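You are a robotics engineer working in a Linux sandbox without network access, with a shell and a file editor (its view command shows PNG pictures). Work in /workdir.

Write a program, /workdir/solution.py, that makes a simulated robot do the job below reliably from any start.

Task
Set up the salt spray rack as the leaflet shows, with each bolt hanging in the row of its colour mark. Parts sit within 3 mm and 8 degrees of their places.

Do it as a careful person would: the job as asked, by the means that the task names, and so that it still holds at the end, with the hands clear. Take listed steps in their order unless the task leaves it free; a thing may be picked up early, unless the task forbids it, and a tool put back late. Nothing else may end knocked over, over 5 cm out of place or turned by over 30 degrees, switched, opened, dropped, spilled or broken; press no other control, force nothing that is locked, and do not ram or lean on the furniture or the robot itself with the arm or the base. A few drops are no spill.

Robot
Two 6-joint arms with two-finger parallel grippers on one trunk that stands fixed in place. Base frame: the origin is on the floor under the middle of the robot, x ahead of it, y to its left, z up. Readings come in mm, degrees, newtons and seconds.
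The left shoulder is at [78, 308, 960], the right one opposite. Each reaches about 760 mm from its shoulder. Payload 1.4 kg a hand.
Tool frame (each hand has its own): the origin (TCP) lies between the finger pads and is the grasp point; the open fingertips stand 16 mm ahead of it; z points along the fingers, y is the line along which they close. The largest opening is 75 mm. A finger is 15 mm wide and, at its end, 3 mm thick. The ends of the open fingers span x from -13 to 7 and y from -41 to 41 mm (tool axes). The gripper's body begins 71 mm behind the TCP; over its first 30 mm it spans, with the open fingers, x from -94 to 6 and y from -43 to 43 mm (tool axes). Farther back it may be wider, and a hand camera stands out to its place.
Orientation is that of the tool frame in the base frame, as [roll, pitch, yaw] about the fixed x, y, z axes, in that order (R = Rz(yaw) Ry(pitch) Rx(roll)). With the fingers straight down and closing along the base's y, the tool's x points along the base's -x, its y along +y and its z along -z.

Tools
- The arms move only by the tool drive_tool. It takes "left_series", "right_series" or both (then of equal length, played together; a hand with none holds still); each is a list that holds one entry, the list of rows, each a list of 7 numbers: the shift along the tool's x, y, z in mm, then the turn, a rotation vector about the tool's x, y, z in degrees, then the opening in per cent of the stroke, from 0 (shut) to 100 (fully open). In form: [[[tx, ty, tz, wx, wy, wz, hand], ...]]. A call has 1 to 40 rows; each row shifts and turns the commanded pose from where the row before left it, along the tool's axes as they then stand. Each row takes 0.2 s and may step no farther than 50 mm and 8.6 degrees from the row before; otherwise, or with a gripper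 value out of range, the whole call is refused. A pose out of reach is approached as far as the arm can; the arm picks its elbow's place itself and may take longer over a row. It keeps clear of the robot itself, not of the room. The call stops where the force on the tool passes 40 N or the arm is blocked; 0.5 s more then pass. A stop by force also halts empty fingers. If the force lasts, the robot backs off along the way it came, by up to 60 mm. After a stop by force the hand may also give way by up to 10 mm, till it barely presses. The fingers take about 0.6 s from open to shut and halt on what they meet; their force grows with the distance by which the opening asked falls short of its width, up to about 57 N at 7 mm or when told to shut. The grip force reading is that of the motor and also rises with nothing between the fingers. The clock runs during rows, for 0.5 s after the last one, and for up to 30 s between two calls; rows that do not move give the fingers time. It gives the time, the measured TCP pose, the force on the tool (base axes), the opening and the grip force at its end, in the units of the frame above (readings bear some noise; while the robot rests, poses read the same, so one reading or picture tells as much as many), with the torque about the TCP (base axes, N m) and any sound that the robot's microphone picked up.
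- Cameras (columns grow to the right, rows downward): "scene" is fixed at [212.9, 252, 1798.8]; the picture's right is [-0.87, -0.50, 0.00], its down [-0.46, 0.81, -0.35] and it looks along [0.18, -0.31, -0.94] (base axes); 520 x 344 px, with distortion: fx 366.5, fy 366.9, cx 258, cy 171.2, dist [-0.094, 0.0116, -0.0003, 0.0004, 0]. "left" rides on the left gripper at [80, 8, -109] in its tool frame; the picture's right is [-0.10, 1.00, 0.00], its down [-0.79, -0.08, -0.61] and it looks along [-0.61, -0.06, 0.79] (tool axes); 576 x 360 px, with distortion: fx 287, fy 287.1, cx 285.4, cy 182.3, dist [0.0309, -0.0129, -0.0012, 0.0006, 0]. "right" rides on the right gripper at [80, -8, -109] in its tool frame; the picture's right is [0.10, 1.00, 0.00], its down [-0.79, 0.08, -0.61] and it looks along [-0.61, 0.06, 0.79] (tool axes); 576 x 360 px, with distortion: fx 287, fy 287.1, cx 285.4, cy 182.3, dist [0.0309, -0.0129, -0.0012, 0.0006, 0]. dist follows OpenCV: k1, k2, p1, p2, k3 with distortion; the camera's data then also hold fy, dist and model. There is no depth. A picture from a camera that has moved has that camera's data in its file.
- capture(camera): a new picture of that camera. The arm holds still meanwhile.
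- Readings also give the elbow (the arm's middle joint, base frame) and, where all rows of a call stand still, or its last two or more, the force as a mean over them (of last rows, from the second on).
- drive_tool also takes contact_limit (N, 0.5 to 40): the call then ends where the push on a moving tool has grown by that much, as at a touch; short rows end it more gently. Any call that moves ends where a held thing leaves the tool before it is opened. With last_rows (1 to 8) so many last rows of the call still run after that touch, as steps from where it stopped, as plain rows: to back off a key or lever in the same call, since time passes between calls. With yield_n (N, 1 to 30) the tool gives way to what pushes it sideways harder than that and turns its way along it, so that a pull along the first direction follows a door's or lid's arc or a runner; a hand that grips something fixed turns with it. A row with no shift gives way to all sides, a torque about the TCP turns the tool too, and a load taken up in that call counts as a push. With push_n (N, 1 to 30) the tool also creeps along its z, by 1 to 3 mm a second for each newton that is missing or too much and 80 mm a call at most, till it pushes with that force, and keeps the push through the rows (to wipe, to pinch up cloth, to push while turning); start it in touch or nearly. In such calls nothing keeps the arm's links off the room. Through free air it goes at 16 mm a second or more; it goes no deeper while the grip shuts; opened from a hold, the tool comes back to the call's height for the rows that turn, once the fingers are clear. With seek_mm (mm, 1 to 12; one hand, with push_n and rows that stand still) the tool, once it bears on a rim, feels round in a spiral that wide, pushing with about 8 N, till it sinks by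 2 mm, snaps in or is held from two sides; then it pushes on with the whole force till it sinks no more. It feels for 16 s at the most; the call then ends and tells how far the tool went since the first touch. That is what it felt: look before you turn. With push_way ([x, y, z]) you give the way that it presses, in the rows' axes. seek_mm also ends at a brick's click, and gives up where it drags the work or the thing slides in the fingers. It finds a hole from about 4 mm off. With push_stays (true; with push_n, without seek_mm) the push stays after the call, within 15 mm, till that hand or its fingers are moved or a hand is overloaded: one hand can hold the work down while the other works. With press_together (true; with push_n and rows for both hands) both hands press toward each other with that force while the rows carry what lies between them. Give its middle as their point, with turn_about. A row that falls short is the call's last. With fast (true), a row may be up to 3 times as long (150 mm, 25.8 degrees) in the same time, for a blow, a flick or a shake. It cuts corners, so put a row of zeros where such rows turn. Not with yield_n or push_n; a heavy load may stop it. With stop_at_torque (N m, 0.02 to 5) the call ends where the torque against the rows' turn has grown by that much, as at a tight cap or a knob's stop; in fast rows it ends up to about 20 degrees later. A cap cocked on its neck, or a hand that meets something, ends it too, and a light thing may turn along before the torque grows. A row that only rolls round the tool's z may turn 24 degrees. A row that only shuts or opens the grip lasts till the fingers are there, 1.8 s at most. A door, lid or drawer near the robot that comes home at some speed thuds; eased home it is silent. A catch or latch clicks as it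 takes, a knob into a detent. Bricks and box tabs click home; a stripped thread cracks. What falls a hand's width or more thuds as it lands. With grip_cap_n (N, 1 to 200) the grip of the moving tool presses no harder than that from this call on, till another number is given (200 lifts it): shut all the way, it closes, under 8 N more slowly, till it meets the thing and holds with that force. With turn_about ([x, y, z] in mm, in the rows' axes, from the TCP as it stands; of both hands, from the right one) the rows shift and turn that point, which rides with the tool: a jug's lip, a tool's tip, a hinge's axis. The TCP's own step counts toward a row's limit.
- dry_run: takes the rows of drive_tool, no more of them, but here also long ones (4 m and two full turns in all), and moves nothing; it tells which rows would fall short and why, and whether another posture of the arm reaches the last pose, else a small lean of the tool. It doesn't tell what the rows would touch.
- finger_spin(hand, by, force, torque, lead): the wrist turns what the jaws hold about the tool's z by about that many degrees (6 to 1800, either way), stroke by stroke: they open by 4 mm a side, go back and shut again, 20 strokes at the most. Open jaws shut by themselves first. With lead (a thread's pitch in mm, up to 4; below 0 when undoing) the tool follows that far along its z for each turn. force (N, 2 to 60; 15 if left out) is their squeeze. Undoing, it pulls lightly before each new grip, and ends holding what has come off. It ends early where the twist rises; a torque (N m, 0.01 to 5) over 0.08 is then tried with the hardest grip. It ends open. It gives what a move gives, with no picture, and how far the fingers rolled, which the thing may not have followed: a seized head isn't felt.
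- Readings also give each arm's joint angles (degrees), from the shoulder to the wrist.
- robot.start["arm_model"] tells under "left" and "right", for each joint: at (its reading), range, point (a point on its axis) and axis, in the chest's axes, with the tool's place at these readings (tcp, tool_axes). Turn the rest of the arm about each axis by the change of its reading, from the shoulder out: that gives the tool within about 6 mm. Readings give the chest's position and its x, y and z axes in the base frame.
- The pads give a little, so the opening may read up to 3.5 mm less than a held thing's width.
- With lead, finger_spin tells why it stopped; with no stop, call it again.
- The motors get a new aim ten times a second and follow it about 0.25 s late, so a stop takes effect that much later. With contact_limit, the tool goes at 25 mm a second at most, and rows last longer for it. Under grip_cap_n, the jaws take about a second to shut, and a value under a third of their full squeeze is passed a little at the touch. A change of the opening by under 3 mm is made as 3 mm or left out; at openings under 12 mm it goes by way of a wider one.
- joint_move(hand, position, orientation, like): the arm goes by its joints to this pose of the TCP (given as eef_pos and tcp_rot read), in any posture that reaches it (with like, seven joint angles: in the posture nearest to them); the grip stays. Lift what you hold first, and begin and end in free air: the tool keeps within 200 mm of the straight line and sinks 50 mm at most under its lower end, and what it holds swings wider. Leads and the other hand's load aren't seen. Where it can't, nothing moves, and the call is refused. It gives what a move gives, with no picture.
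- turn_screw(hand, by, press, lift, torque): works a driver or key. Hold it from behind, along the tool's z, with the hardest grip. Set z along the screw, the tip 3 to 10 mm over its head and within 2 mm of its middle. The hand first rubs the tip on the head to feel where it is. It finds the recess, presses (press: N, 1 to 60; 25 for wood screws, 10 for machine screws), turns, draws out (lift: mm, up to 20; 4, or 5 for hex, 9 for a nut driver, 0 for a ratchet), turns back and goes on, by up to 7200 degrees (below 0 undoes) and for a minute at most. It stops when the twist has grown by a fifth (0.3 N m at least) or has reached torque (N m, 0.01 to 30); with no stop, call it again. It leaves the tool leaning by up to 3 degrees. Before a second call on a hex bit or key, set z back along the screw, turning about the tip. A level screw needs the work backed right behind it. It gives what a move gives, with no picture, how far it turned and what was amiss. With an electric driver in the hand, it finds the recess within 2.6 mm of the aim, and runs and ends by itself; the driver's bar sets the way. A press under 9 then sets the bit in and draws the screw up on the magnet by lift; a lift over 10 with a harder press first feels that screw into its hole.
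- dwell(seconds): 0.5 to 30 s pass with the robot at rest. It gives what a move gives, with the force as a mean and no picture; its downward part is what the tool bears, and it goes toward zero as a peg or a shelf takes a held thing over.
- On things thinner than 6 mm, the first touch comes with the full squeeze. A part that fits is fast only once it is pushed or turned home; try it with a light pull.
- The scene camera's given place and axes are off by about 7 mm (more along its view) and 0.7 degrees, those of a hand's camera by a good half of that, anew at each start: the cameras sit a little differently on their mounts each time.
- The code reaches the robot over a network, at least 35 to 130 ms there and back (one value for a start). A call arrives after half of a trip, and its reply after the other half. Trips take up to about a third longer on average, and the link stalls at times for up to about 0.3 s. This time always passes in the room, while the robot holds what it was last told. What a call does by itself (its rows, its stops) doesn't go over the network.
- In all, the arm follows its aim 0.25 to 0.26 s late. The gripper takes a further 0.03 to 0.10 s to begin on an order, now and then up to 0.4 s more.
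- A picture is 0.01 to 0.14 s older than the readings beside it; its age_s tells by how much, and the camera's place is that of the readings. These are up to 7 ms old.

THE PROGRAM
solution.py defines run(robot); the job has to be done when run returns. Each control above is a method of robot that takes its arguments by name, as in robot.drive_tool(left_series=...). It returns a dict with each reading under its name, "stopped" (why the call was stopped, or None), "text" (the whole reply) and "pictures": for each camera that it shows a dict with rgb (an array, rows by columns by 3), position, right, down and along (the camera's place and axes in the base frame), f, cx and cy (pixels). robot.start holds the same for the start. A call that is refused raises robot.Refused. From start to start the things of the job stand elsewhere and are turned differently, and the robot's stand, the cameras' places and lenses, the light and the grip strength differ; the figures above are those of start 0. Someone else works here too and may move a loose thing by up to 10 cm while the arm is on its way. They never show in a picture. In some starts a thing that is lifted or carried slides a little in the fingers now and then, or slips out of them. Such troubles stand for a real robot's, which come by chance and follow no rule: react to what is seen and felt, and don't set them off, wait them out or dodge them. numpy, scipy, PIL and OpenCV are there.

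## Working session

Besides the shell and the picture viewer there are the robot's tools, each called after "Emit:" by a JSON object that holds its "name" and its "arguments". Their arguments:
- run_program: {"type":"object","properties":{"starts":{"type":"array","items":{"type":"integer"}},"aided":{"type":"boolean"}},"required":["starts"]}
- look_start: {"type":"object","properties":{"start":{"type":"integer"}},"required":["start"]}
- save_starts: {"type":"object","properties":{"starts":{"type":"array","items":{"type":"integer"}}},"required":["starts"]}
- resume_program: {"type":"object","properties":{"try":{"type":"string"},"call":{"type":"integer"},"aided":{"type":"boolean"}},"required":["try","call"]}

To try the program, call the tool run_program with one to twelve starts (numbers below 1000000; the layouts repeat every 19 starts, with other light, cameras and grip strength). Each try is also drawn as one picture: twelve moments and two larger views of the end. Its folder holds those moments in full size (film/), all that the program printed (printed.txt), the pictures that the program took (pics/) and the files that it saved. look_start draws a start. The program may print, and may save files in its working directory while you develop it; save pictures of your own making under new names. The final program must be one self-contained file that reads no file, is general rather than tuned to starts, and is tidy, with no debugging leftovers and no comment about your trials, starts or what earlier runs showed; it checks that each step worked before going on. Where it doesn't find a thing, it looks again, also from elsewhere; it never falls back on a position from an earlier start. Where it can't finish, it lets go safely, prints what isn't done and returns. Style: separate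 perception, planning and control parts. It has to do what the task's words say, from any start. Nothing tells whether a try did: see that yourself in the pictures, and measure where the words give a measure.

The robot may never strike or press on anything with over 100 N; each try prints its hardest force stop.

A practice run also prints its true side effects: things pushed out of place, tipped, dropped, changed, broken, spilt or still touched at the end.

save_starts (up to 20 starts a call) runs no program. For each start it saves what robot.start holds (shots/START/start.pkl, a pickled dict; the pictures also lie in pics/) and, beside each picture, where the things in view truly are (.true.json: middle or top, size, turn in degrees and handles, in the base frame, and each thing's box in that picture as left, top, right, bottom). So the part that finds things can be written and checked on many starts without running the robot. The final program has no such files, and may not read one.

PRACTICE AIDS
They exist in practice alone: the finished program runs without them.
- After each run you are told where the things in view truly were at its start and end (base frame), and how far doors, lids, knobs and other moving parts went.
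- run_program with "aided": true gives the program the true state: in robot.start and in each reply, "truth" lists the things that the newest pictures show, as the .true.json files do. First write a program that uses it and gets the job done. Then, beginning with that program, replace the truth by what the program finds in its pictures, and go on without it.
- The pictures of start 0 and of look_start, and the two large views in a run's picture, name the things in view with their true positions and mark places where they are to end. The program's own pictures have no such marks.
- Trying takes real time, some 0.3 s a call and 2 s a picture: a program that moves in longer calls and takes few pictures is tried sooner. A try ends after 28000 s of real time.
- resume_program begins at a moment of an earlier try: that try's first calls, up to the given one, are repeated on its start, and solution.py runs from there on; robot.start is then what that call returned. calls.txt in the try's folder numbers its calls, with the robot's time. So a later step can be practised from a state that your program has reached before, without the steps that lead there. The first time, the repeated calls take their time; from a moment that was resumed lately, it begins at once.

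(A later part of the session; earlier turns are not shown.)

```bash
cd /workdir; cat src/e_detect.py src/e_scene.py
```

```text
# ======================================================================================
# Perception: finding the loose things
# ======================================================================================

def colours_at(view, points, screens=()):
    """Pixel colours of the points that are in sight."""
    seen = view.sees(points)
    for body in screens:
        seen[seen] = ~body.hides(points[seen], view.pose.p)
    return view.lookup(view.rgb, view.project(points[seen])).astype(float)


def grid(x0, x1, y0, y1, z, cell):
    xs, ys = np.meshgrid(np.arange(x0, x1 + 1e-6, cell), np.arange(y0, y1 + 1e-6, cell), indexing='ij')
    return np.dstack([xs, ys, np.full_like(xs, z)])


def redness(rgb):
    return np.log((rgb[..., 0] + 20) / (rgb[..., 1] + 20))


def find_leaflet(views, board):
    """The leaflet as a body, found by its outline behind the board; None if it doesn't show."""
    shape, best = leaflet_shape(), (0, None)
    places = board(grid(LEAFLET_X - 28, LEAFLET_X + 28, -180, 180, 0, 4).reshape(-1, 3))
    for yaw in np.arange(-12, 13, 1.5):
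        turn, rating = board.R @ rot([0, 0, yaw]), 0
        points, steps = shape.points[::2] @ turn.T, shape.tangents[::2] @ turn.T
        for view in views:
            pixels = view.project(points + places[:, None])
            normals = view.normals(points + places.mean(0), steps)[1]
            rating = rating + ((view.contrast(view.lookup(view.tensor, pixels), normals)[0] - .15)
                               * view.lookup(view.free, pixels)).sum(1)
        best = max(best, (rating.max(), Pose(turn, places[rating.argmax()])), key=lambda option: option[0])
    if best[1] is None:
        return None
    fit = fit_body(shape, best[1], views, information((5, 5, .3), (.1, .1, 1.5)))
    return Body(shape, fit.pose) if fit.share > .3 and fit.matched > 25 else None


def find_cloth(views, board, fixtures):
    """The orange cloth as a body: the space that looks redder than the wood from every side."""
    wood = [colours_at(view, board(grid(-100, 120, -390, 390, BOARD_Z, 15).reshape(-1, 3)), fixtures) for view in views]
    level = np.median(redness(np.vstack(wood)))
    floor = board(grid(*TABLE, TABLE_Z, 6).reshape(-1, 3)).reshape(-1, int((TABLE[3] - TABLE[2]) / 6) + 1, 3)
    cells = floor + np.arange(4, 65, 6)[:, None, None, None] * UP
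    seen, red = np.zeros(cells.shape[:3]), np.zeros(cells.shape[:3])
    for view in views:
        on_wood = view.cover([fixtures[1]])
        mask = (redness(view.rgb.astype(np.float32)) > level + np.where(on_wood, .22, 0)).astype(np.uint8)
        mask = cv2.morphologyEx(mask, cv2.MORPH_CLOSE, np.ones((7, 7), np.uint8))
        pixels = view.project(cells)
        seen += view.lookup(view.free, pixels)
        red += view.lookup(view.free & (mask > 0), pixels)
    filled = np.logical_and.accumulate((seen >= 2) & (red >= .9 * seen), axis=0)
    count, labels, stats, _ = cv2.connectedComponentsWithStats(
        cv2.morphologyEx(filled[2].astype(np.uint8), cv2.MORPH_OPEN, np.ones((5, 5), np.uint8)))
    if count < 2 or stats[1:, cv2.CC_STAT_AREA].max() < 100:
        return None
    patch = cv2.dilate((labels == 1 + stats[1:, cv2.CC_STAT_AREA].argmax()).astype(np.uint8), np.ones((5, 5), np.uint8))
    points = np.vstack([cells[filled & (patch > 0)], floor[filled[0] & (patch > 0)]])
    ways = np.vstack([circle(1, z, 14) for z in (-1, .3, 1.5)])
    return Body(Shape().solid(points[np.unique((points @ ways.T).argmax(0))]), Pose())


class Clues:
    """The edges in a view that the known bodies do not explain; busy bodies carry patterns of their own."""

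    BINS = 8

    def __init__(self, view, plain, busy):
        self.view = view
        points, steps = visible_edges(view, plain, busy)
        known = np.zeros(view.free.shape, np.uint8)
        ends = np.stack([view.project(points - steps / 2), view.project(points + steps / 2)], 1)
        cv2.polylines(known, list(ends[(ends > -1e3).all((1, 2))].round().astype(np.int32)), False, 1, 4)
        normals = circle(1, 0, 2 * self.BINS)[:self.BINS].astype(np.float32)
        self.edges = np.dstack([view.contrast(view.tensor, normal)[0] * (known == 0) for normal in normals])
        self.open = view.free & view.cover(plain, -3) & ~view.cover(busy, 3)
        near = cv2.dilate(self.edges, np.ones((5, 5), np.uint8))
        chance = np.where(self.open[..., None], .3, cv2.blur(near, (41, 41)) + .2) * np.where(known, .3, 1)[..., None]
        self.score = ((near - chance) * view.free[..., None]).astype(np.float32)
        self.marked = cv2.morphologyEx(((self.edges.max(2) > .55) & self.open).astype(np.uint8), cv2.MORPH_CLOSE,
                                       cv2.getStructuringElement(cv2.MORPH_ELLIPSE, (19, 19)))

    def explain(self, body):
        cover = self.view.cover([body], 2)
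        self.open &= ~cover
        self.edges[cover], self.score[cover] = 0, -.1

    def _read(self, layers, pixels, normals):
        bins = np.round(np.arctan2(normals[..., 1], normals[..., 0]) * self.BINS / np.pi).astype(int) % self.BINS
        return layers.take(cell_index(pixels[..., 1], pixels[..., 0], layers.shape) * self.BINS + bins)

    def rate(self, points, steps, shifts):
        """How well the edge samples meet unexplained edges, for each of their shifts."""
        pixels, normals, weight = self.view.normals(points, steps)
        slopes = self.view.project(points[:, None] + np.eye(3)) - pixels[:, None]
        return weight @ self._read(self.score, pixels[:, None] + shifts @ slopes, normals[:, None])

    def support(self, body, screens):
        """The amount of the body's edges that lies on unexplained edges, and their whole amount."""
        pixels, normals, weight = self.view.normals(*body.edges(self.view.pose.p, screens))
        weight = weight * self.view.lookup(self.view.free, pixels)
        return vec(weight @ self._read(self.edges, pixels, normals), weight.sum())


def likely_spots(clues, ground):
    """Places where the views agree that something stands, as (agreement, place), the clearest first."""
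    heights = ground.heights[::2, ::2]
    cells = np.argwhere((heights > TABLE_Z - 1) & (heights < DECK_Z + 10))
    floor = np.column_stack([ground.CORNER + cells * 2 * ground.CELL, heights[tuple(cells.T)]])
    agreement = np.zeros(heights.shape, np.float32)
    for rise in (10, 25, 50):
        seen, marked = 1., 0.
        for clue in clues:
            pixels = clue.view.project(floor + rise * UP)
            seen = seen + clue.view.lookup(clue.open, pixels)
            marked = marked + clue.view.lookup(clue.open * clue.marked, pixels)
        agreement[tuple(cells.T)] += np.maximum(marked / seen - .35, 0)
    agreement = cv2.GaussianBlur(agreement, (0, 0), 2)
    peaks = np.argwhere((agreement > .04) & (agreement == cv2.dilate(agreement, np.ones((9, 9), np.uint8))))
    return sorted(((agreement[tuple(peak)], ground.CORNER + peak * 2 * ground.CELL) for peak in peaks),
                  key=lambda spot: -spot[0])


def resting_places(kind, turn, spots, ground):
    """Where the part's middle lies when it rests over those of the spots that bear it in this attitude."""
    skin = (kind.skin - kind.middle) @ turn.T
    skin = skin[skin[:, 2] < skin[:, 2].min() + (60 if kind is TUBE else 22)]
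    skin = skin[::1 + len(skin) // 70]
    gaps = ground.gap(np.moveaxis(np.pad(spots, ((0, 0), (0, 1))).T[:, :, None] + skin.T[:, None], 0, -1))
    lowest = gaps.min(1)
    touching = gaps < lowest[:, None] + 2.5
    borne = (touching @ (1. * (skin @ circle(1, 0, 6).T > -4))).all(1) & (-lowest > TABLE_Z) & (-lowest < DECK_Z + 70)
    return np.column_stack([spots, -lowest])[borne]


def guess_pose(kind, spot, clues, ground):
    """The best rough pose of a part that covers a spot, with its rating."""
    offsets, best = grid(-60, 60, -60, 60, 0, 3).reshape(-1, 3)[:, :2], (0, None)
    for turn in kind.rests:
        axis = turn[:2, 2] * kind.length * .4
        along = np.clip(offsets @ axis / (axis @ axis + 1e-6), -1, 1)
        near = norm(offsets - along[:, None] * axis) < (50 if kind is DECK else 26 if kind is FUNNEL else 19)
        places = resting_places(kind, turn, offsets[near] + spot, ground)
        if len(places) > 1:
            centre = np.median(places, 0)
            body = Body(kind.shape, Pose(turn, centre - turn @ kind.middle))
            rating = sum(2 * clue.rate(*(array[::2] for array in body.edges(clue.view.pose.p)), places - centre)
                         for clue in clues)
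            if rating.max() > best[0]:
                best = (rating.max(), body.pose.shifted(places[rating.argmax()] - centre))
    return best


def tube_way_round(pose, views):
    """The tube's pose with z toward its open end: the scale's rings run nearer to that end."""
    def ring(view, height):
        eye = pose.inv()(view.pose.p)
        arc = circle(15.5, 0, 48, phase=np.degrees(np.arctan2(eye[1], eye[0])))[np.arange(-5, 6)]
        points = pose(arc + (height + np.arange(-4.5, 4.6, .5))[:, None, None] * UP)
        levels = cv2.remap(view.rgb[..., 0].astype(np.float32), view.project(points).astype(np.float32), None,
                           cv2.INTER_LINEAR).mean(1)
        return (np.minimum(levels[:-10], levels[10:]) - levels[5:-5]).max() if view.sees(points).all() else np.nan

    depths = np.array([[ring(view, height) for height in (74, 11)] for view in views])
    top, foot = np.nansum(depths, 0) / (np.isfinite(depths).sum(0) + 1e-6)
    return pose @ Pose(rot([180, 0, 0]), (0, 0, TUBE.length)) if foot > top + 1.5 else pose


def identify(spot, kinds, clues, ground, screens):
    """The part that explains a spot best, how sure that is (1 is sure enough) and its merit."""
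    middle = vec(*spot, 20 - ground.gap(vec(*spot, 0)))
    clues = sorted((clue for clue in clues if clue.view.sees(middle)),
                   key=lambda clue: norm(clue.view.pose.p - middle) / (clue.view.sees(middle + circle(25, 0, 6)).mean() + .1))
    best = (None, 0., 0.)
    for kind in kinds if len(clues) > 1 else ():
        rating, pose = guess_pose(kind, spot, clues[:4], ground)
        if rating > 25:
            fit = fit_body(kind.shape, pose, [clue.view for clue in clues[:6]], information(5, 10), screens, (5, 4, 3, 3, 2, 2))
            part = Part(kind, fit.pose)
            met, whole = sum(clue.support(part, screens) for clue in clues[:6])
            if fit.share * (met - .2 * whole) > best[2]:
                sure = min(fit.share / .38, met / (whole + 10) / .35, fit.matched / 85)
                best = (part, sure, fit.share * (met - .2 * whole))
    if best[0] is not None and best[0].kind is TUBE:
        best[0].pose = tube_way_round(best[0].pose, [clue.view for clue in clues])
    return best


def find_parts(views, wanted, plain, busy, ground):
    """Searches the views for a list of kinds: gives the parts found and the places that need a closer look."""
    clues = [Clues(view, plain, busy) for view in views]
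    kinds, found, doubts, tried = [kind for kind in KINDS if kind in wanted], [], [], []
    spots = likely_spots(clues, ground)
    while spots and len(tried) < 12 + len(wanted):
        agreement, spot = spots.pop(0)
        if agreement < .3 and all(sum(part.kind is kind for _, part in found) >= wanted.count(kind) for kind in kinds):
            break
        if all(norm(spot - other) > 14 for other in tried):
            part, sure, merit = identify(spot, kinds, clues, ground, plain + busy + [part for _, part in found])
            if sure >= 1:
                found.append((merit, part))
                for clue in clues:
                    clue.explain(part)
                spots = likely_spots(clues, ground)
            else:
                tried.append(spot)
                doubts.append((sure + agreement, vec(*spot, 15 - ground.gap(vec(*spot, 0)))))
    found.sort(key=lambda item: -item[0])
    parts = [part for kind in kinds for part in [part for _, part in found if part.kind is kind][:wanted.count(kind)]]
    return parts, [place for _, place in sorted(doubts, key=lambda doubt: -doubt[0])]


def levelled(part, ground):
    """The pose of a part, set square on the ground if it very nearly stands on one of its ends."""
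    way = UP * np.sign(part.pose.axis[2])
    if angle(part.pose.axis, way) > 4:
        return part.pose
    pose = part.pose.moved(np.append(np.zeros(3), turn_of(align(part.pose.axis, way))), part.middle)
    gap = ground.gap(pose(part.kind.skin)).min()
    return pose.shifted(-gap * UP) if abs(gap) < 2.5 else pose


def tone(views, body, board, screens):
    """Yellowness and brightness of a body, beside those of the board's wood in the same pictures."""
    wood, tones = board(grid(-100, 120, -390, 390, BOARD_Z, 15).reshape(-1, 3)), []
    for view in views:
        middle = np.vstack(body.hulls()).mean(0)
        nearer = [other for other in screens if isinstance(other, Part) and other is not body
                  and norm(other.middle - view.pose.p) < norm(middle - view.pose.p) - 15]
        own = view.rgb[view.cover([body], -2) & view.free & ~view.cover(nearer)].astype(float)
        reference = colours_at(view, wood, screens)
        if len(own) > 60 and len(reference) > 10:
            r, g, b = (np.log(own + 8) - np.log(np.median(reference, 0) + 8)).T
            tones.append((np.median((r + g) / 2 - b), np.median(g)))
    return np.median(tones, 0) if tones else None


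# ======================================================================================
# Perception: what is known of the work place
# ======================================================================================

class Site:
    """A place for a part on a carrier body.

    depth: how far the part goes in; slide: how far above its seat it may be let go;
    lands: the pose in which it comes to rest, if it is let go leaning."""

    def __init__(self, carrier, local, depth=0., slide=0., lands=None):
        self.carrier, self.local, self.depth, self.slide, self.lands = carrier, local, depth, slide, lands

    @property
    def pose(self):
        return self.carrier.pose @ self.local

    def error(self, part):
        """How far the part is from sitting here, in mm and in degrees."""
        if part.kind.period:
            turn = norm(turn_of((part.pose @ part.kind.spins).R @ self.pose.R.T)).min()
        else:
            turn = min(angle(way * part.pose.axis, self.pose.axis) for way in ((1, -1) if part.kind is POST else (1,)))
        return norm(part.middle - self.pose(part.kind.middle)), turn


class World:
    """The fixtures and all parts that are not in a hand."""

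    def __init__(self, board):
        self.board = board
        self.fixtures = [Body(shape(), board) for shape in (table_shape, board_shape, base_shape)]
        self.base = Body(self.fixtures[2].shape, board)
        self.platform = Body(PLATFORM, Pose())
        self.leaflet = self.cloth = None
        self.hints = []
        self.parts = [Part(POST, board @ Pose(None, (x, y, BOARD_Z + 2))) for x, y in POST_SEATS]
        self.parts.append(Part(DECK, board @ Pose(None, DECK_SEAT)))

    @property
    def busy(self):
        """Leaflet and cloth; till the leaflet is found, the whole strip in which it may stand counts."""
        strip = Body(leaflet_shape(390), self.board @ Pose(None, (LEAFLET_X - 15, 0, 0)))
        return [self.leaflet or strip] + ([self.cloth] if self.cloth else [])

    def others(self, *without):
        return self.busy + [part for part in self.parts if part not in without]

    def relief(self, *without):
        return Relief(self.fixtures + [self.platform] + self.others(*without))

    def refit(self, body, views, shift=(3, 3, .5), turn=(1, 1, 6), screens=()):
        """Fits a body anew: True if it shows where it was thought to be, None if it is out of sight."""
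        screens = [other for other in self.fixtures + self.others(body) if other.shape is not body.shape
                   or isinstance(body, Part)] + list(screens)
        fit = fit_body(body.shape, body.pose, views, information(shift, turn), screens)
        if fit.visible < 25:
            return None
        if fit.share < .4:
            fit = max([fit] + [fit_body(body.shape, start, views, information(shift, turn), screens, prior=body.pose)
                               for start in scatter(body.pose, np.linalg.inv(information(shift, turn)), 8)[1:]],
                      key=lambda option: option.share)
        print('    refit', getattr(body, 'kind', NUT).name if isinstance(body, Part) else 'base', round(fit.share, 2), round(fit.visible), body.pose.twist_to(fit.pose))  # DEBUG
        if fit.share > .33:
            body.pose = fit.pose
        return fit.share > .33

    def lose(self, part):
        """Forgets where a part is, but keeps the place as a hint for the search."""
        if part in self.parts:
            self.parts.remove(part)
        self.hints.append(part.middle)

    def missing(self, held=()):
        """The kinds of the parts whose place is not known."""
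        known = [part.kind for part in (*self.parts, *held)]
        return [kind for kind in KINDS for _ in range(kind.count - known.count(kind))]

    def discover(self, views):
        """Searches the views for the missing parts; gives the places that need a closer look."""
        self.leaflet = self.leaflet or find_leaflet(views, self.board)
        self.cloth = self.cloth or find_cloth(views, self.board, self.fixtures)
        ground = Relief(self.fixtures + self.busy[:1] + [part for part in self.parts if part.kind is DECK])
        found, doubts = find_parts(views, self.missing(), self.fixtures + self.parts, self.busy, ground)
        self.parts += found
        for part in found:
            part.pose = levelled(part, ground)
            if part.kind is BOLT:
                part.finish = self.finish_of(part, views, dark=-.75)
                if part.finish is None:
                    self.parts.remove(part)
            print('  found', part.kind.name, part.finish, part.middle, part.pose.axis)  # DEBUG
        return doubts

    def finish_of(self, body, views, dark):
        seen = tone(views, body, self.board, self.fixtures + self.others())
        return None if seen is None else 'yellow' if seen[0] > .08 else 'black' if seen[1] < dark else 'zinc'

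    def read_marks(self, views):
        """The finish that the colour mark of each row asks for; None unless all three are clear."""
        marks = [self.finish_of(Body(Shape().box(MARK_X - 7, MARK_X + 7, DECK_Y + row - 15, DECK_Y + row + 15,
                                                 BASE_Z - .1, BASE_Z), self.board), views, dark=-.15) for row in ROWS]
        return dict(zip(marks, ROWS)) if set(marks) == {'zinc', 'yellow', 'black'} else None
```

```bash
cd /workdir; cat src/f_plan.py src/f_task.py
```

```text
# ======================================================================================
# Planning: clearance and routes
# ======================================================================================

CROWDED = 1000.
CEILING = 850.
GAPS = (((2, .5), (4, 1.5), (8, 2)), ((2, 2), (6, 5), (12, 8)), ((6, 5), (12, 11), (22, 20)))


def crowding(relief, tool, probes):
    """A cost for hand poses: nothing in free space, a little near things, CROWDED in collision."""
    cost = np.zeros(len(tool.p))
    for points, levels in zip(probes, GAPS):
        open_ = np.flatnonzero(cost < CROWDED)
        placed = tool[open_](points)
        for (aside, below), price in zip(levels[::-1], (1., 4., CROWDED)):
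            near = (relief.gap(placed, aside) < below).any(1)
            open_, placed = open_[near], placed[near]
            cost[open_] += price
    return cost


def arm_is_clear(relief, kinematics, joints):
    """Whether wrist and forearm keep well clear at these joint angles."""
    tool, elbow, wrist = kinematics.links(joints)
    housing = tool(vec(-HAND_ASIDE, 0, -HAND))
    out = unit((wrist - kinematics.foot) * [1, 1, 0])
    points = np.stack([housing, housing + 45 * out, wrist, (wrist + housing) / 2 + 45 * out, (wrist + elbow) / 2], -2)
    return (relief.gap(points, 44) > 45).all(-1)


def joint_line(a, b, step):
    return np.linspace(a, b, 2 + int(np.abs(b - a).max() / step))


def plan_route(relief, tracker, start, goal, probes, load=None):
    """Joint waypoints from start to goal that keep clear and travel above the loose things."""
    kinematics = tracker.kinematics
    outline = np.vstack([group[::3] for group in probes] + ([] if load is None else [load]))

    def price(a, b):
        joints = joint_line(a, b, 1.5)
        tool = tracker.pose(joints)
        points = tool(outline)
        cost = crowding(relief, tool, probes) + CROWDED * ~arm_is_clear(relief, kinematics, joints)
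        if load is not None:
            held = tool(load)
            cost += CROWDED * (relief.gap(held, 2) < 1).any(1) + 4 * (relief.gap(held, 12) < 12).any(1)
        travel = np.diff(points, axis=0)
        low = np.clip((CEILING - points[1:, :, 2]) / 20, 0, 2)
        return (norm(travel).max(1).sum() / 100 + (low * norm(travel[..., :2])).max(1).sum() / 15
                + cost[1:-1].sum() * (1 if cost[1:-1].max(initial=0) >= CROWDED else .3))

    def stops(joints):
        pose = tracker.pose(joints)
        inward = unit((kinematics.foot - pose.p) * [1, 1, 0])
        shifts = [rise * UP + back * inward for rise in (30, 65, 100, 140) for back in (0, .8 * rise)]
        found = tracker.readings(pose.shifted(np.array(shifts)))
        return [(joints, 0.)] + [(q, price(joints, q)) for q in found[kinematics.slack(found) > 1]]

    best = (price(start, goal), [start, goal])
    if best[0] > 1 + norm(tracker.pose(start).p - tracker.pose(goal).p) / 70:
        pairs = sorted(((ca + cb, a, b) for a, ca in stops(start) for b, cb in stops(goal)), key=lambda pair: pair[0])
        for ends, a, b in pairs:
            if ends + 1 < best[0]:
                middle = (a + b) / 2
                high = vec(middle[0], 10, 80, 65, 90, middle[5])
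                best = min(best, (ends + price(a, b), [start, a, b, goal]), key=lambda option: option[0])
                if best[0] >= CROWDED / 20:
                    best = min(best, (ends + price(a, high) + price(high, b), [start, a, high, b, goal]),
                               key=lambda option: option[0])
    return best[1] if best[0] < CROWDED else None


# ======================================================================================
# Planning: where to look from
# ======================================================================================

def plan_views(world, tracker, sample, targets, limit, rng, near=330.):
    """Joint readings from which a hand's camera sees the targets, each from three sides if it can.

    sample is any view of that camera, posed in the tool frame."""
    relief, side = world.relief(), tracker.kinematics.side
    count = 5000
    places = targets[rng.integers(len(targets), size=count)] * [1, 1, 0] + rng.uniform((-260, -170, 870), (40, 170, 990), (count, 3))
    outward = places - tracker.kinematics.foot
    tools = Pose(tool_turn(np.degrees(np.arctan2(outward[:, 1], outward[:, 0])) + rng.uniform(-80, 80, count),
                           rng.uniform(-20, 35, count)), places)
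    joints = tracker.readings(tools)
    good = (tracker.kinematics.slack(joints) > 6) & (places[:, 1] * side > -150)
    tools, joints = tools[good], joints[good]
    outline = tools(np.vstack(hand_probes(FULL_OPENING, side))[::3])
    good = ((relief.gap(outline, 44) > 30) & (outline[..., 2] > CEILING + 10)).all(1) & arm_is_clear(relief, tracker.kinematics, joints)
    tools, joints = tools[good][:700], joints[good][:700]
    eyes, back = tools(sample.pose.p), tools.inv()
    landmarks = np.vstack([body.pose(body.shape.points[::6]) for body in world.fixtures[1:]])
    anchored = np.clip(sample.sees(back(landmarks)).sum(1) / 35, 0, 1) ** 2
    rays = eyes[:, None] - targets
    worth = sample.sees(back(targets)) * np.minimum(near / norm(rays), 1) ** 2 * anchored[:, None]
    for aside in circle(22, 0, 4):
        worth *= .5 + .5 * sample.sees(back(targets + aside))
    for distance in (30, 55, 90):
        worth *= relief.gap(targets + unit(rays) * distance) > 0
    need, chosen = np.ones(len(targets)), []
    while len(joints) and len(chosen) < limit:
        gain = worth @ need
        best = gain.argmax()
        if gain[best] < .035 * len(targets) * (len(chosen) > 2):
            break
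        chosen.append(joints[best])
        need = need * (1 - .55 * worth[best])
        worth = worth * np.where(worth[best] > .3, np.clip(angle(rays, rays[best]) / 25, 0, 1), 1)
    tour = [tracker.joints]
    while chosen:
        tour.append(chosen.pop(int(np.argmin([norm(q - tour[-1]) for q in chosen]))))
    return tour[1:]


# ======================================================================================
# Planning: how to grip a part and where to set it down on its way
# ======================================================================================

PITCHES = np.concatenate([np.arange(-140, -79, 15), np.arange(-70, 71, 5), np.arange(80, 141, 15)])
STAND_OFF = 38.
PICK_PLAY, RELEASE_PLAY = 13., 7.
HOP_COST = 14.


def holds_of(kind, grip):
    """The tool's poses in the part's frame for one grip at all pitches, and what they cost."""
    height, place, spin, _, cost = grip
    turns = tool_turn(spin, PITCHES)
    return Pose(turns, height * UP - turns @ vec(-1.5, 0, place)), cost / 2 + np.minimum(abs(PITCHES) / 40, 2) ** 2


def ease(relief, tracker, tools, opening, rise):
    """The cost of working at these tool poses: coming along the fingers, and going up by rise."""
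    kinematics, probes = tracker.kinematics, hand_probes(opening, tracker.kinematics.side)
    cost = np.zeros(len(tools.p))
    for back, up, share in ((0, 0, 1), (0, rise, .3), (STAND_OFF, 0, .3), (14, 0, .3), (0, rise / 2, .3)):
        index = np.flatnonzero(cost < CROWDED)
        poses = tools[index].shifted(up * UP - back * tools.axis[index])
        joints = tracker.readings(poses)
        slack = kinematics.slack(joints)
        cost[index[slack < 2]] = CROWDED
        index, poses, joints, slack = index[slack >= 2], poses[slack >= 2], joints[slack >= 2], slack[slack >= 2]
        if len(index):
            tight = crowding(relief, poses, probes) + CROWDED * ~arm_is_clear(relief, kinematics, joints)
            awkward = np.maximum(14 - slack, 0) / 6 + abs(joints[:, 4] - 90) / 60 + abs(joints[:, 5]) / 150
            cost[index] += np.where(tight >= CROWDED, CROWDED, share * (tight + awkward))
    return cost


def hold_costs(relief, tracker, kind, pose, play, rise):
    """For each way to hold a part at this pose: the least cost, and the turn about its axis that has it."""
    costs = []
    for grip in kind.grips:
        holds, price = holds_of(kind, grip)
        tools = pose @ kind.spins[:, None] @ holds
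        cost = ease(relief, tracker, Pose(tools.R.reshape(-1, 3, 3), tools.p.reshape(-1, 3)),
                    min(grip[3] + play, FULL_OPENING), rise)
        costs.append(cost.reshape(-1, len(PITCHES)) + price)
    return np.hstack(costs).min(0), np.hstack(costs).argmin(0)


def way_out(relief, part):
    """How far a part has to be lifted to come clear of what surrounds it."""
    return 15 + max(0., -relief.gap(part.pose(part.kind.skin), 4).min())


def clear_spots(world, relief, foot, count):
    """Level places with much room around them, within easy reach."""
    places = world.board(grid(-190, 150, -560, 560, 0, 10).reshape(-1, 3))
    places[:, 2] = -relief.gap(places)
    level = np.all([abs(relief.gap(places + aside)) < 1 for aside in (*circle(42, 0, 8), *circle(20, 0, 4))], 0)
    room = sum(np.clip(relief.gap(places, margin) / 20 + 1, 0, 1) for margin in (44, 60, 80, 110))
    merit = np.where(level & (relief.gap(places, 44) > -1) & (abs(places[:, 2] - TABLE_Z - 6) < 8),
                     room - abs(norm((places - foot)[:, :2]) - 380) / 70, -np.inf)
    spots = []
    while len(spots) < count and merit.max() > -2:
        spots.append(places[merit.argmax()])
        merit[norm(places - spots[-1]) < 90] = -np.inf
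    return spots


def stations(world, relief, part, foot):
    """Where a part can be set down for a new grip, as (cost, site)."""
    kind, found = part.kind, []
    floor, spins = Body(None, Pose()), (0, 30) if kind.period == 60 else (0,)
    if kind in (BOLT, POST):
        holes = [hole for hole in BLOCK_HOLES if relief.gap(world.board(vec(*hole, BLOCK_Z + 1)), 22) > 0]
        found += [(0, Site(world.fixtures[1], Pose(attitude(spin), (*hole, BOARD_Z)), BLOCK_Z - BOARD_Z, 8))
                  for hole in holes for spin in spins]
    for spot in clear_spots(world, relief, foot, 3):
        def set_down(turn):
            return Pose(turn, spot - turn @ kind.middle * [1, 1, 0] - (kind.skin @ turn.T)[:, 2].min() * UP)

        if kind is not POST:
            found += [(25 if kind is BOLT else 0, Site(floor, set_down(attitude(spin)))) for spin in spins]
        for heading in range(0, 360, 45):
            if kind is NUT:
                found += [(3 + tilt / 6, Site(floor, set_down(attitude(heading, tilt, 30)), lands=set_down(attitude(heading + 30))))
                          for tilt in (25, 40)]
            elif kind is not DECK:
                found.append((6, Site(floor, set_down(attitude(heading, {BOLT: 85, FUNNEL: 66}.get(kind, 90), 30)))))
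    return found


class Hop:
    """One carry: which tracker's arm does it, the tool's pose in the part's frame, the width held, and where to."""

    def __init__(self, cost, tracker, hold, width, play, site):
        self.cost, self.tracker, self.hold, self.width, self.play, self.site = cost, tracker, hold, width, play, site


def plan_hop(world, trackers, part, goal, play=PICK_PLAY):
    """The first carry on the cheapest way that brings the part to its goal; None if there is none."""
    kind, relief = part.kind, world.relief(part)

    def costs(pose, play, rise):
        found = [hold_costs(relief, tracker, kind, pose, play, rise) for tracker in trackers]
        return np.concatenate([cost for cost, _ in found]), np.concatenate([spin for _, spin in found])

    def put_costs(site):
        return costs(site.pose.shifted(site.slide * UP), RELEASE_PLAY, site.depth + 10 - site.slide)[0]

    take, spins = costs(part.pose, play, way_out(relief, part))
    sites, onward = [goal], [put_costs(goal)]
    if take.min() < CROWDED and (take + onward[0]).min() > 2 * HOP_COST:
        stops = [stop for tracker in trackers for stop in stations(world, relief, part, tracker.kinematics.foot)]
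        puts = np.array([put_costs(site) + price + HOP_COST for price, site in stops]).reshape(len(stops), len(take))
        takes = np.array([costs(site.lands or site.pose, PICK_PLAY, site.depth + 15)[0] for _, site in stops]).reshape(puts.shape)
        rest = (takes + onward[0]).min(1)
        rest = np.minimum(rest, ((takes[:, None] + puts).min(2) + rest).min(1, initial=np.inf))
        sites += [site for _, site in stops]
        onward += list(puts + rest[:, None])
    total = take + np.array(onward)
    site, choice = np.unravel_index(total.argmin(), total.shape)
    if total.min() >= CROWDED:
        return None
    arm, grip, pitch = np.unravel_index(choice, (len(trackers), len(kind.grips), len(PITCHES)))
    print('  hop', round(total.min(), 1), 'direct', round(total[0].min(), 1), 'arm', trackers[arm].kinematics.side, kind.grips[grip], PITCHES[pitch], 'goal' if site == 0 else (sites[site].pose.p, sites[site].pose.axis))  # DEBUG
    return Hop(total.min(), trackers[arm], kind.spins[spins[choice]] @ holds_of(kind, kind.grips[grip])[0][pitch],
               kind.grips[grip][3], play, sites[site])


def plan_put(relief, tracker, held, opening, site):
    """The pose that the held part should have at the site (turned about its axis as suits the arm), or None."""
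    seats = site.pose @ held.kind.spins
    cost = ease(relief, tracker, seats.shifted(site.slide * UP) @ held.pose.inv(),
                min(opening + RELEASE_PLAY, FULL_OPENING), site.depth + 10 - site.slide)
    return held.kind.spins[cost.argmin()] if cost.min() < CROWDED else None


def release_height(relief, tool, opening, side):
    """How far above this pose the tool has to stay for its fingers to open freely."""
    fingers = np.vstack([np.vstack(hand_probes(width, side)[:2]) for width in (opening, opening + RELEASE_PLAY)])
    return np.clip(1 - relief.gap(tool(fingers)).min(), 0, 10)
```

```bash
cd /workdir; cat src/g_arm.py src/h_worker.py src/i_job.py dev/debug.py dev/show.py dev/lib.py
```

```text
# ======================================================================================
# Control: one arm
# ======================================================================================

class Arm:
    """Drives one arm by joint readings, with its joints' friction and sag allowed for."""

    FRICTION = vec(.27, .75, .45, .6, .42, .45)

    def __init__(self, robot, name):
        self.robot, self.name = robot, name
        self.side = 1 if name == 'left' else -1
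        self.kinematics = Kinematics(self.side)
        self.tracker = HandTracker(self.kinematics)
        self.lean, self.order = np.zeros(6), FULL_OPENING
        self._read(robot.start)
        self.command = self.joints

    def _read(self, reply):
        self.reply = reply  # DEBUG
        turn = Rotation.from_euler('xyz', reply[self.name + '_tcp_rot'], degrees=True).as_matrix()
        self.reading = Pose(turn, reply[self.name + '_eef_pos'])
        self.joints = self.kinematics.inverse(self.reading)
        if np.isnan(self.joints).any():
            self.joints = np.delete(reply[self.name + '_joint angles'], 2)
        self.opening = reply[self.name + '_opening']
        self.tracker.follow(self.joints, self.lean)

    @property
    def pose(self):
        """The true pose of the tool."""
        return self.tracker.pose()

    def play(self, commands, opening=None, **options):
        """Sends joint commands as rows, one after the other."""
        if opening is not None:
            self.order = float(np.clip(opening, 0, FULL_OPENING))
        rows, last = [], self.kinematics.forward(self.command)
        for command in commands:
            twist = last.twist_to(self.kinematics.forward(command))
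            count = 1 + int(max(norm(twist[:3]) / 48, norm(twist[3:]) / 8.3))
            for _ in range(count):
                rows.append([float(v) for v in (*(twist.reshape(2, 3) @ last.R / count).ravel(),
                                                self.order / FULL_OPENING * 100)])
                last = last.moved(twist / count)
        for first in range(0, len(rows), 40):
            reply = self.robot.drive_tool(**{self.name + '_series': [rows[first:first + 40]]}, **options)
            self._read(reply)
            if reply['stopped']:
                self.command = self.joints
                raise Trouble(f"a move was stopped: {reply['stopped']}")
        self.command = commands[-1]

    def trace(self, path, opening=None, free=True):
        """Follows joint readings row by row, leading each joint by its friction.

        Where the path ends in free air, what it falls short by is allowed for in the next moves."""
        commands, at, driven = [], self.joints, np.zeros(6)
        for goal in path:
            moving = abs(goal - at) > .08
            driven, at = np.where(moving, np.sign(goal - at), driven), np.where(moving, goal, at)
            commands.append(goal + driven * self.FRICTION)
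        self.lean = np.where(driven, driven, self.lean)
        self.play(commands + commands[-1:], opening)
        if free:
            error = self.joints - path[-1]
            self.command = self.command + error - np.clip(error, -self.FRICTION, self.FRICTION) * np.where(driven, .5, 1)

    def travel(self, waypoints, opening, speed=36.):
        """Follows straight joint lines at an eased pace (speed in mm a row)."""
        dense = np.vstack([joint_line(a, b, .5) for a, b in zip(waypoints, waypoints[1:])])
        tool = self.kinematics.forward(dense)
        turning = np.maximum(angle(tool.axis[1:], tool.axis[:-1]), angle(tool.R[1:, :, 0], tool.R[:-1, :, 0]))
        length = np.append(0, np.cumsum(np.maximum(norm(np.diff(tool.p, axis=0)), 5 * turning) + 1e-6))
        count = 2 + int(length[-1] / speed)
        pace = np.minimum(1, np.minimum(np.arange(count) + 1, count - np.arange(count)) / 2.5)
        marks = np.cumsum(pace) / pace.sum() * length[-1]
        self.trace(np.column_stack([np.interp(marks, length, column) for column in dense.T]), opening)

    def slide(self, poses, step=10., free=True):
        """Moves the tool along straight lines through true poses (step in mm a row)."""
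        path = []
        for start, goal in zip([self.pose, *poses], poses):
            twist = start.twist_to(goal)
            shares = np.linspace(0, 1, 2 + int(max(norm(twist[:3]), 4 * norm(twist[3:])) / step))[1:]
            path += [self.tracker.readings(start.moved(share * twist)) for share in shares]
        if not np.isfinite(path).all():
            raise Trouble('a place is out of reach')
        self.trace(path, free=free)

    def reach(self, goal, step=10., within=3.):
        """Slides to a pose in free air, and again till it is there."""
        for _ in range(4):
            self.slide([goal], step)
            print('    reach', self.pose.twist_to(goal))  # DEBUG
            if norm(self.pose.p - goal.p) < within:
                break

    def grip(self, opening, force=200):
        """Opens or shuts the fingers, pressing with that force at the most."""
        self.play([self.command] * 2, opening, grip_cap_n=force)


# ======================================================================================
# Control: one hand at work
# ======================================================================================

class Worker:
    """An arm with its camera: looks, takes and sets down. held is the part in the hand, posed in the tool frame."""

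    def __init__(self, robot, name, world):
        self.robot, self.world = robot, world
        self.arm = Arm(robot, name)
        self.tracker = self.arm.tracker
        self.camera = HandCamera(self.tracker)
        self.held = None
        self.rng = np.random.default_rng(1)

    def picture(self):
        return self.robot.capture(camera=self.arm.name)['pictures'][self.arm.name]

    def carried(self):
        """The held part as a body in the room, in a list."""
        return [Part(self.held.kind, self.arm.pose @ self.held.pose, self.held.finish)] if self.held else []

    def calibrate(self):
        shots = []
        for opening in (FULL_OPENING, 40, 0):
            self.arm.grip(opening)
            shots.append((self.picture(), self.arm.opening))
        self.camera.calibrate(shots, self.arm.reading)

    def look(self):
        """A view with its true pose; view.placed tells whether landmarks were seen in it."""
        before = self.arm.pose  # DEBUG
        view, view.placed = self.camera.locate(self.picture(), self.arm.opening, self.world.fixtures,
                                               self.world.others() + self.carried())
        self.world.platform.pose = self.tracker.ends()[0]
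        note('look', self, view, round(view.fit.share, 2), round(view.fit.visible), before.twist_to(self.arm.pose))  # DEBUG
        return view

    def go(self, joints, opening=None):
        """Travels to joint readings by a clear route."""
        if self.arm.kinematics.slack(joints) < 0:
            raise Trouble('a place is out of reach')
        opening = self.arm.order if opening is None else opening
        probes = hand_probes(max(self.arm.opening, opening), self.arm.side)
        load = self.held.pose(self.held.kind.skin[::4]) if self.held else None
        route = plan_route(self.world.relief(), self.tracker, self.arm.joints, joints, probes, load)
        if route is None:
            raise Trouble('no clear route')
        self.arm.travel(route, opening)

    def park(self):
        """Takes the hand up and out to its side, clear of the work and of the other arm."""
        joints = self.arm.kinematics.inverse(Pose(tool_turn(20 * self.arm.side), (240, 480 * self.arm.side, 1000)))
        if abs(self.arm.joints - joints).max() > 5:
            self.go(joints)

    def survey(self, targets, limit, near=330.):
        """Views of the targets from several sides."""
        views = []
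        for joints in plan_views(self.world, self.tracker, self.camera.sample, targets, limit, self.rng, near):
            try:
                self.go(joints, 0)
            except Trouble:
                continue
            views.append(self.look())
        return [view for view in views if view.placed]

    def inspect(self, firm=False):
        """Looks, and finds how the held part sits in the fingers; firm if it still stands on its support."""
        view = self.look()
        pose = fit_held(self.held, view, self.camera.mount, firm)
        if pose is None:
            raise Trouble(f'the {self.held.kind.name} does not show in the hand')
        self.held.pose = pose
        return view

    def pick(self, part, hop):
        """Takes a part and lifts it clear."""
        world, arm = self.world, self.arm
        tool = part.pose @ hop.hold
        self.go(self.tracker.readings(tool.shifted(-STAND_OFF * tool.axis)), min(hop.width + hop.play, FULL_OPENING))
        if not world.refit(part, [self.look()]):
            world.lose(part)
            raise Trouble(f'the {part.kind.name} is not where it was')
        tool, lead = part.pose @ hop.hold, np.zeros(3)
        for _ in range(4):
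            arm.reach(tool.shifted(-14 * tool.axis))
            arm.slide([tool.shifted(lead)], 4, free=False)
            miss = tool.p - arm.pose.p
            print('    at grip', miss @ tool.R, turn_of(tool.R.T @ arm.pose.R))  # DEBUG
            if (abs(miss @ tool.R) < (1.8, 2.2, 1.5)).all():
                break
            lead += np.clip(.6 * miss, -2, 2)
        if norm(miss) > 4:
            world.lose(part)
            raise Trouble(f'the fingers do not get round the {part.kind.name}')
        centre = (part.pose.inv() @ arm.pose).p
        arm.grip(0, part.kind.force)
        print('    gripped', arm.opening, arm.reply[arm.name + '_finger_force'])  # DEBUG
        if not hop.width - 5 < arm.opening < hop.width + 4:
            world.lose(part)
            raise Trouble(f'the fingers missed the {part.kind.name}')
        rise = way_out(world.relief(part), part)
        world.parts.remove(part)
        self.held = Part(part.kind, centred(arm.pose.inv() @ part.pose, hop.hold), part.finish)
        self.inspect(firm=True)
        arm.reach(arm.pose.shifted(rise * UP), 8, 4)

    def put(self, site):
        """Sets the held part down at a site, lets go and draws back; gives the part if it shows there."""
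        world, arm = self.world, self.arm
        self.inspect()
        spin = plan_put(world.relief(), self.tracker, self.held, arm.opening, site)
        if spin is None:
            raise Trouble('the hand does not fit there')
        self.go(self.tracker.readings((site.pose @ spin).shifted((site.depth + 16) * UP) @ self.held.pose.inv()))
        self.lower(site, spin)
        part = self.carried()[0]
        part.pose = site.lands or site.pose
        arm.grip(arm.opening + RELEASE_PLAY + 2)
        self.held = None
        world.parts.append(part)
        arm.slide([arm.pose.shifted(-STAND_OFF * arm.pose.axis)], 10)
        if not world.refit(part, [self.look()], (1.5, 1.5, 1), (1.5, 1.5, 5)):
            world.lose(part)
            raise Trouble(f'the {part.kind.name} does not show where it was set down')
        print('    placed', np.array(site.error(part)))  # DEBUG

    def lower(self, site, spin):
        """Lowers the held part to its seat; where it meets a rim, it is lifted, aimed anew and tried again."""
        arm, lead = self.arm, np.zeros(6)

        def aim(height):
            return (site.pose @ spin).shifted(height * UP).moved(lead) @ self.held.pose.inv()

        def offset():
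            return (site.pose @ spin).twist_to(arm.pose @ self.held.pose)

        arm.reach(aim(site.depth + 15))
        arm.slide([aim(site.depth + 7)], 3)
        view = self.inspect()
        if site.depth:
            self.world.refit(site.carrier, [view], (.7, .7, .2), (.05, .05, .3), self.carried())
        print('    hover', offset())  # DEBUG
        for attempt in range(20 if site.depth else 0):
            arm.slide([aim(site.depth + 9), aim(site.depth - 8)], 3, free=False)
            print('    peck', attempt, offset(), 'lead', lead, arm.reply[arm.name + '_wrist_force'])  # DEBUG
            if offset()[2] > site.depth - 4:
                self.inspect()
                print('      seen', offset())  # DEBUG
            if offset()[2] < site.depth - 3.5:
                break
            lead -= np.clip(offset() * vec(.5, .5, 0, .3, .3, .5), -2, 2)
        else:
            if site.depth:
                raise Trouble(f'the {self.held.kind.name} does not go into its place')
        floor = release_height(self.world.relief(), aim(0), arm.opening, arm.side)
        for press in (1, 4, 8):
            arm.slide([aim(floor - press)], 5, free=False)
            print('    down', floor, offset(), arm.reply[arm.name + '_wrist_force'])  # DEBUG
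            if offset()[2] < floor + 1.5:
                return
        if offset()[2] > floor + 4:
            raise Trouble(f'the {self.held.kind.name} sticks on its way down')


# ======================================================================================
# The job
# ======================================================================================

class Step:
    """One part of the rack: its kind and finish, and where it belongs in the base's frame."""

    def __init__(self, name, kind, place, depth, slide=0., finish=None, rests_on=None):
        self.name, self.kind, self.place, self.depth, self.slide = name, kind, place, depth, slide
        self.finish, self.rests_on = finish, rests_on

    def suits(self, part):
        return part.kind is self.kind and part.finish == self.finish

    def nominal(self, world):
        return Site(world.base, Pose(None, self.place), self.depth, self.slide)

    def part(self, world):
        """The part that sits in this step's place, if any."""
        return next((part for part in world.parts if self.suits(part)
                     and (np.array(self.nominal(world).error(part)) < (2.8, 6.5)).all()), None)

    def site(self, world):
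        """The place, tied to the part that carries it."""
        site, carrier = self.nominal(world), self.rests_on and self.rests_on.part(world)
        if carrier is None:
            return site
        seat = self.rests_on.nominal(world).pose
        spins = carrier.pose @ carrier.kind.spins
        carrier.pose = spins[norm(turn_of(spins.R @ seat.R.T)).argmin()]
        return Site(carrier, seat.inv() @ site.pose, self.depth, self.slide)


def leaflet_steps(rows):
    """The steps in the leaflet's order; rows tells the row that is marked for each finish."""
    deck = Step('the deck', DECK, (0, DECK_Y, DECK_Z), 10)
    tube = Step('the collector tube', TUBE, (*SOCKET, BASE_Z - 10), 10)
    return [*(Step('a nut', NUT, (x, y, BASE_Z), 20, 6) for x, y in PINS),
            *(Step('a post', POST, (x, y, BASE_Z - 10), 10) for x, y in POST_HOLES), deck,
            *(Step(f'a {finish} bolt', BOLT, (x, DECK_Y + rows[finish], DECK_Z - 42.5), 50, 8, finish, deck)
              for finish in ('zinc', 'yellow', 'black') for x in (34, -34)),
            tube, Step('the funnel', FUNNEL, (*SOCKET, 834), 9, rests_on=tube)]


class Job:
    """Finds the things, and brings them to their places one after the other."""

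    def __init__(self, robot):
        self.robot = robot
        board = find_board(View(robot.start['pictures']['scene']))
        self.world = World(board)
        self.workers = [Worker(robot, name, self.world) for name in ('left', 'right')]
        self.steps = []

    def take_turn(self, worker):
        """Gives the work place to one arm."""
        for other in self.workers:
            if other is not worker:
                other.park()
        return worker

    def area(self, x0, x1, y0, y1):
        return self.world.board(grid(x0, x1, y0, y1, 775, 30).reshape(-1, 3))

    def look_around(self):
        left, right = self.workers
        for worker in self.workers:
            worker.park()
            worker.calibrate()
        views = self.take_turn(left).survey(self.area(-100, 160, -100, 380), 4)
        views += self.take_turn(right).survey(self.area(-190, 190, -520, -40), 8)
        for part in list(self.world.parts):
            if self.world.refit(part, views, (2, 2, .5), (.5, .5, 2)) is False:
                self.world.lose(part)
        self.world.hints += self.world.discover(views)[:2]
        self.steps = leaflet_steps(self.world.read_marks(views))

    def search(self):
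        """Looks for the missing parts: closely where there are hints, else all over the table."""
        world = self.world
        hints, world.hints = world.hints, []
        for hint in hints:
            if world.missing():
                worker = self.take_turn(self.workers[int(hint[1] < 0)])
                targets = grid(-105, 105, -105, 105, 775, 30).reshape(-1, 3) + hint * [1, 1, 0]
                world.discover(worker.survey(targets, 5, 260))
        if world.missing() and not hints:
            views = self.take_turn(self.workers[1]).survey(self.area(-220, 200, -580, 40), 10)
            views += self.take_turn(self.workers[0]).survey(self.area(-220, 200, -40, 500), 6)
            world.hints += world.discover(views)[:2]

    def recover(self, worker):
        """Brings a hand back to a safe state after trouble."""
        arm = worker.arm
        if worker.held:
            raise RuntimeError('held')
        arm.grip(arm.opening + RELEASE_PLAY)
        arm.slide([arm.pose.shifted(-STAND_OFF * arm.pose.axis)])

    def work_on(self, step):
        """One carry toward getting a step done."""
        world = self.world
        placed = [other.part(world) for other in self.steps]
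        parts = [part for part in world.parts if step.suits(part) and part not in placed]
        if world.missing() and (world.hints or not parts):
            return self.search()
        trackers, site = [worker.tracker for worker in self.workers], step.site(world)
        hops = [(hop, part) for part in parts for hop in [plan_hop(world, trackers, part, site)] if hop]
        if not hops:
            raise RuntimeError('no plan')
        hop, part = min(hops, key=lambda option: option[0].cost)
        worker = self.take_turn(self.workers[trackers.index(hop.tracker)])
        try:
            worker.pick(part, hop)
            worker.put(hop.site)
        except Trouble as trouble:
            print('  trouble:', trouble)
            self.recover(worker)

    def run(self):
        self.look_around()
        for _ in range(40):
            step = next((step for step in self.steps if step.part(self.world) is None), None)
            if step is None:
                break
            print('STEP', step.name, step.place)  # DEBUG
            self.work_on(step)
        for worker in self.workers:
            worker.park()


def run(robot):
    Job(robot).run()


import pickle, time
np.set_printoptions(precision=2, suppress=True, linewidth=170)
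COUNT = [0]
def note(tag, worker, view, *values):
    COUNT[0] += 1
    print('   ', tag, COUNT[0], worker.arm.name[0], 't', worker.arm.reply['time_s'], *values)
    with open(f'v{COUNT[0]:03d}.pkl', 'wb') as f:
        pickle.dump(dict(rgb=cv2.imencode('.png', view.rgb)[1], focal=view.focal, centre=view.centre, R=view.pose.R, p=view.pose.p, board=(worker.world.board.R, worker.world.board.p),
                         mount=(worker.camera.mount.R, worker.camera.mount.p), opening=worker.arm.opening,
                         parts=[(p.kind.name, p.pose.R, p.pose.p) for p in worker.world.parts + worker.carried()]), f)
from lib import *
KN={k.name:k for k in KINDS}
def load(run,n):
    d=pickle.load(open(f'/workdir/runs/{run}/v{n:03d}.pkl','rb'))
    v=View(dict(rgb=cv2.imdecode(d['rgb'],1),f=d['focal'][0],fy=d['focal'][1],cx=d['centre'][0],cy=d['centre'][1],right=d['R'][:,0],down=d['R'][:,1],along=d['R'][:,2],position=d['p']))
    v.mount=Pose(*d['mount']); v.tool=v.pose@v.mount.inv(); v.opening=d['opening']; v.board=Pose(*d['board'])
    v.free&=~v.cover([Body(hand_shape(d['opening']),v.tool)],3)
    v.parts=[Part(KN[n],Pose(R,p)) for n,R,p in d['parts']]
    return v
def crop(v,bodies,centre=None,half=(70,70),sc=4,both=True):
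    raw=cv2.resize(v.rgb[...,::-1],None,fx=sc,fy=sc,interpolation=cv2.INTER_CUBIC); im=raw.copy()
    for b in bodies: overlay(v,b.edges(v.pose.p)[0],sc,im=im)
    c=v.project(v.tool(vec(0,0,30)) if centre is None else centre).astype(int)
    c=np.clip(c,half,np.array([576,360])-half)
    cut=lambda a:flip(a[(c[1]-half[1])*sc:(c[1]+half[1])*sc,(c[0]-half[0])*sc:(c[0]+half[0])*sc])
    return np.vstack([cut(raw),cut(im)]) if both else cut(im)
if __name__=='__main__':
    run=sys.argv[1]; ims=[]; full='-f' in sys.argv
    for n in [int(a) for a in sys.argv[2:] if a[0]!='-']:
        v=load(run,n); bodies=v.parts+[Body(base_shape(),v.board)]
        if full:
            im=cv2.resize(v.rgb[...,::-1],None,fx=1.,fy=1.)
            if '-r' not in sys.argv:
                for b in bodies: overlay(v,b.edges(v.pose.p)[0],1,im=im)
            im=flip(im)
        else: im=crop(v,bodies,half=(45,55))
        cv2.putText(im,str(n),(4,18),0,.6,(0,255,255),2); ims.append(im)
    k=3 if full else 5
    while len(ims)%k and len(ims)>k: ims.append(0*ims[0])
    cv2.imwrite('/workdir/v/a.png',np.vstack([np.hstack(ims[i:i+k]) for i in range(0,len(ims),k)]))
import glob,pickle,sys,os
SRC=''.join(open(f).read() for f in sorted(glob.glob('/workdir/src/*.py')))
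open('/tmp/solmod.py','w').write(SRC); sys.path.insert(0,'/tmp')
from solmod import *
from mont import mont
np.set_printoptions(precision=2,suppress=True,linewidth=170)
def rpy(a): return Rotation.from_euler('xyz',a,degrees=True).as_matrix()
def overlay(v,P,sc=1,col=(0,0,255),im=None):
    if im is None: im=cv2.resize(v.rgb[...,::-1],None,fx=sc,fy=sc,interpolation=cv2.INTER_CUBIC)
    uv=v.project(P)
    for u in uv[v.lookup(v.free,uv)]: cv2.circle(im,tuple(np.round((u+.5)*sc-.5).astype(int)),0 if sc<2 else 1,col,-1)
    return im
def flip(im): return np.ascontiguousarray(im[::-1,::-1])
```

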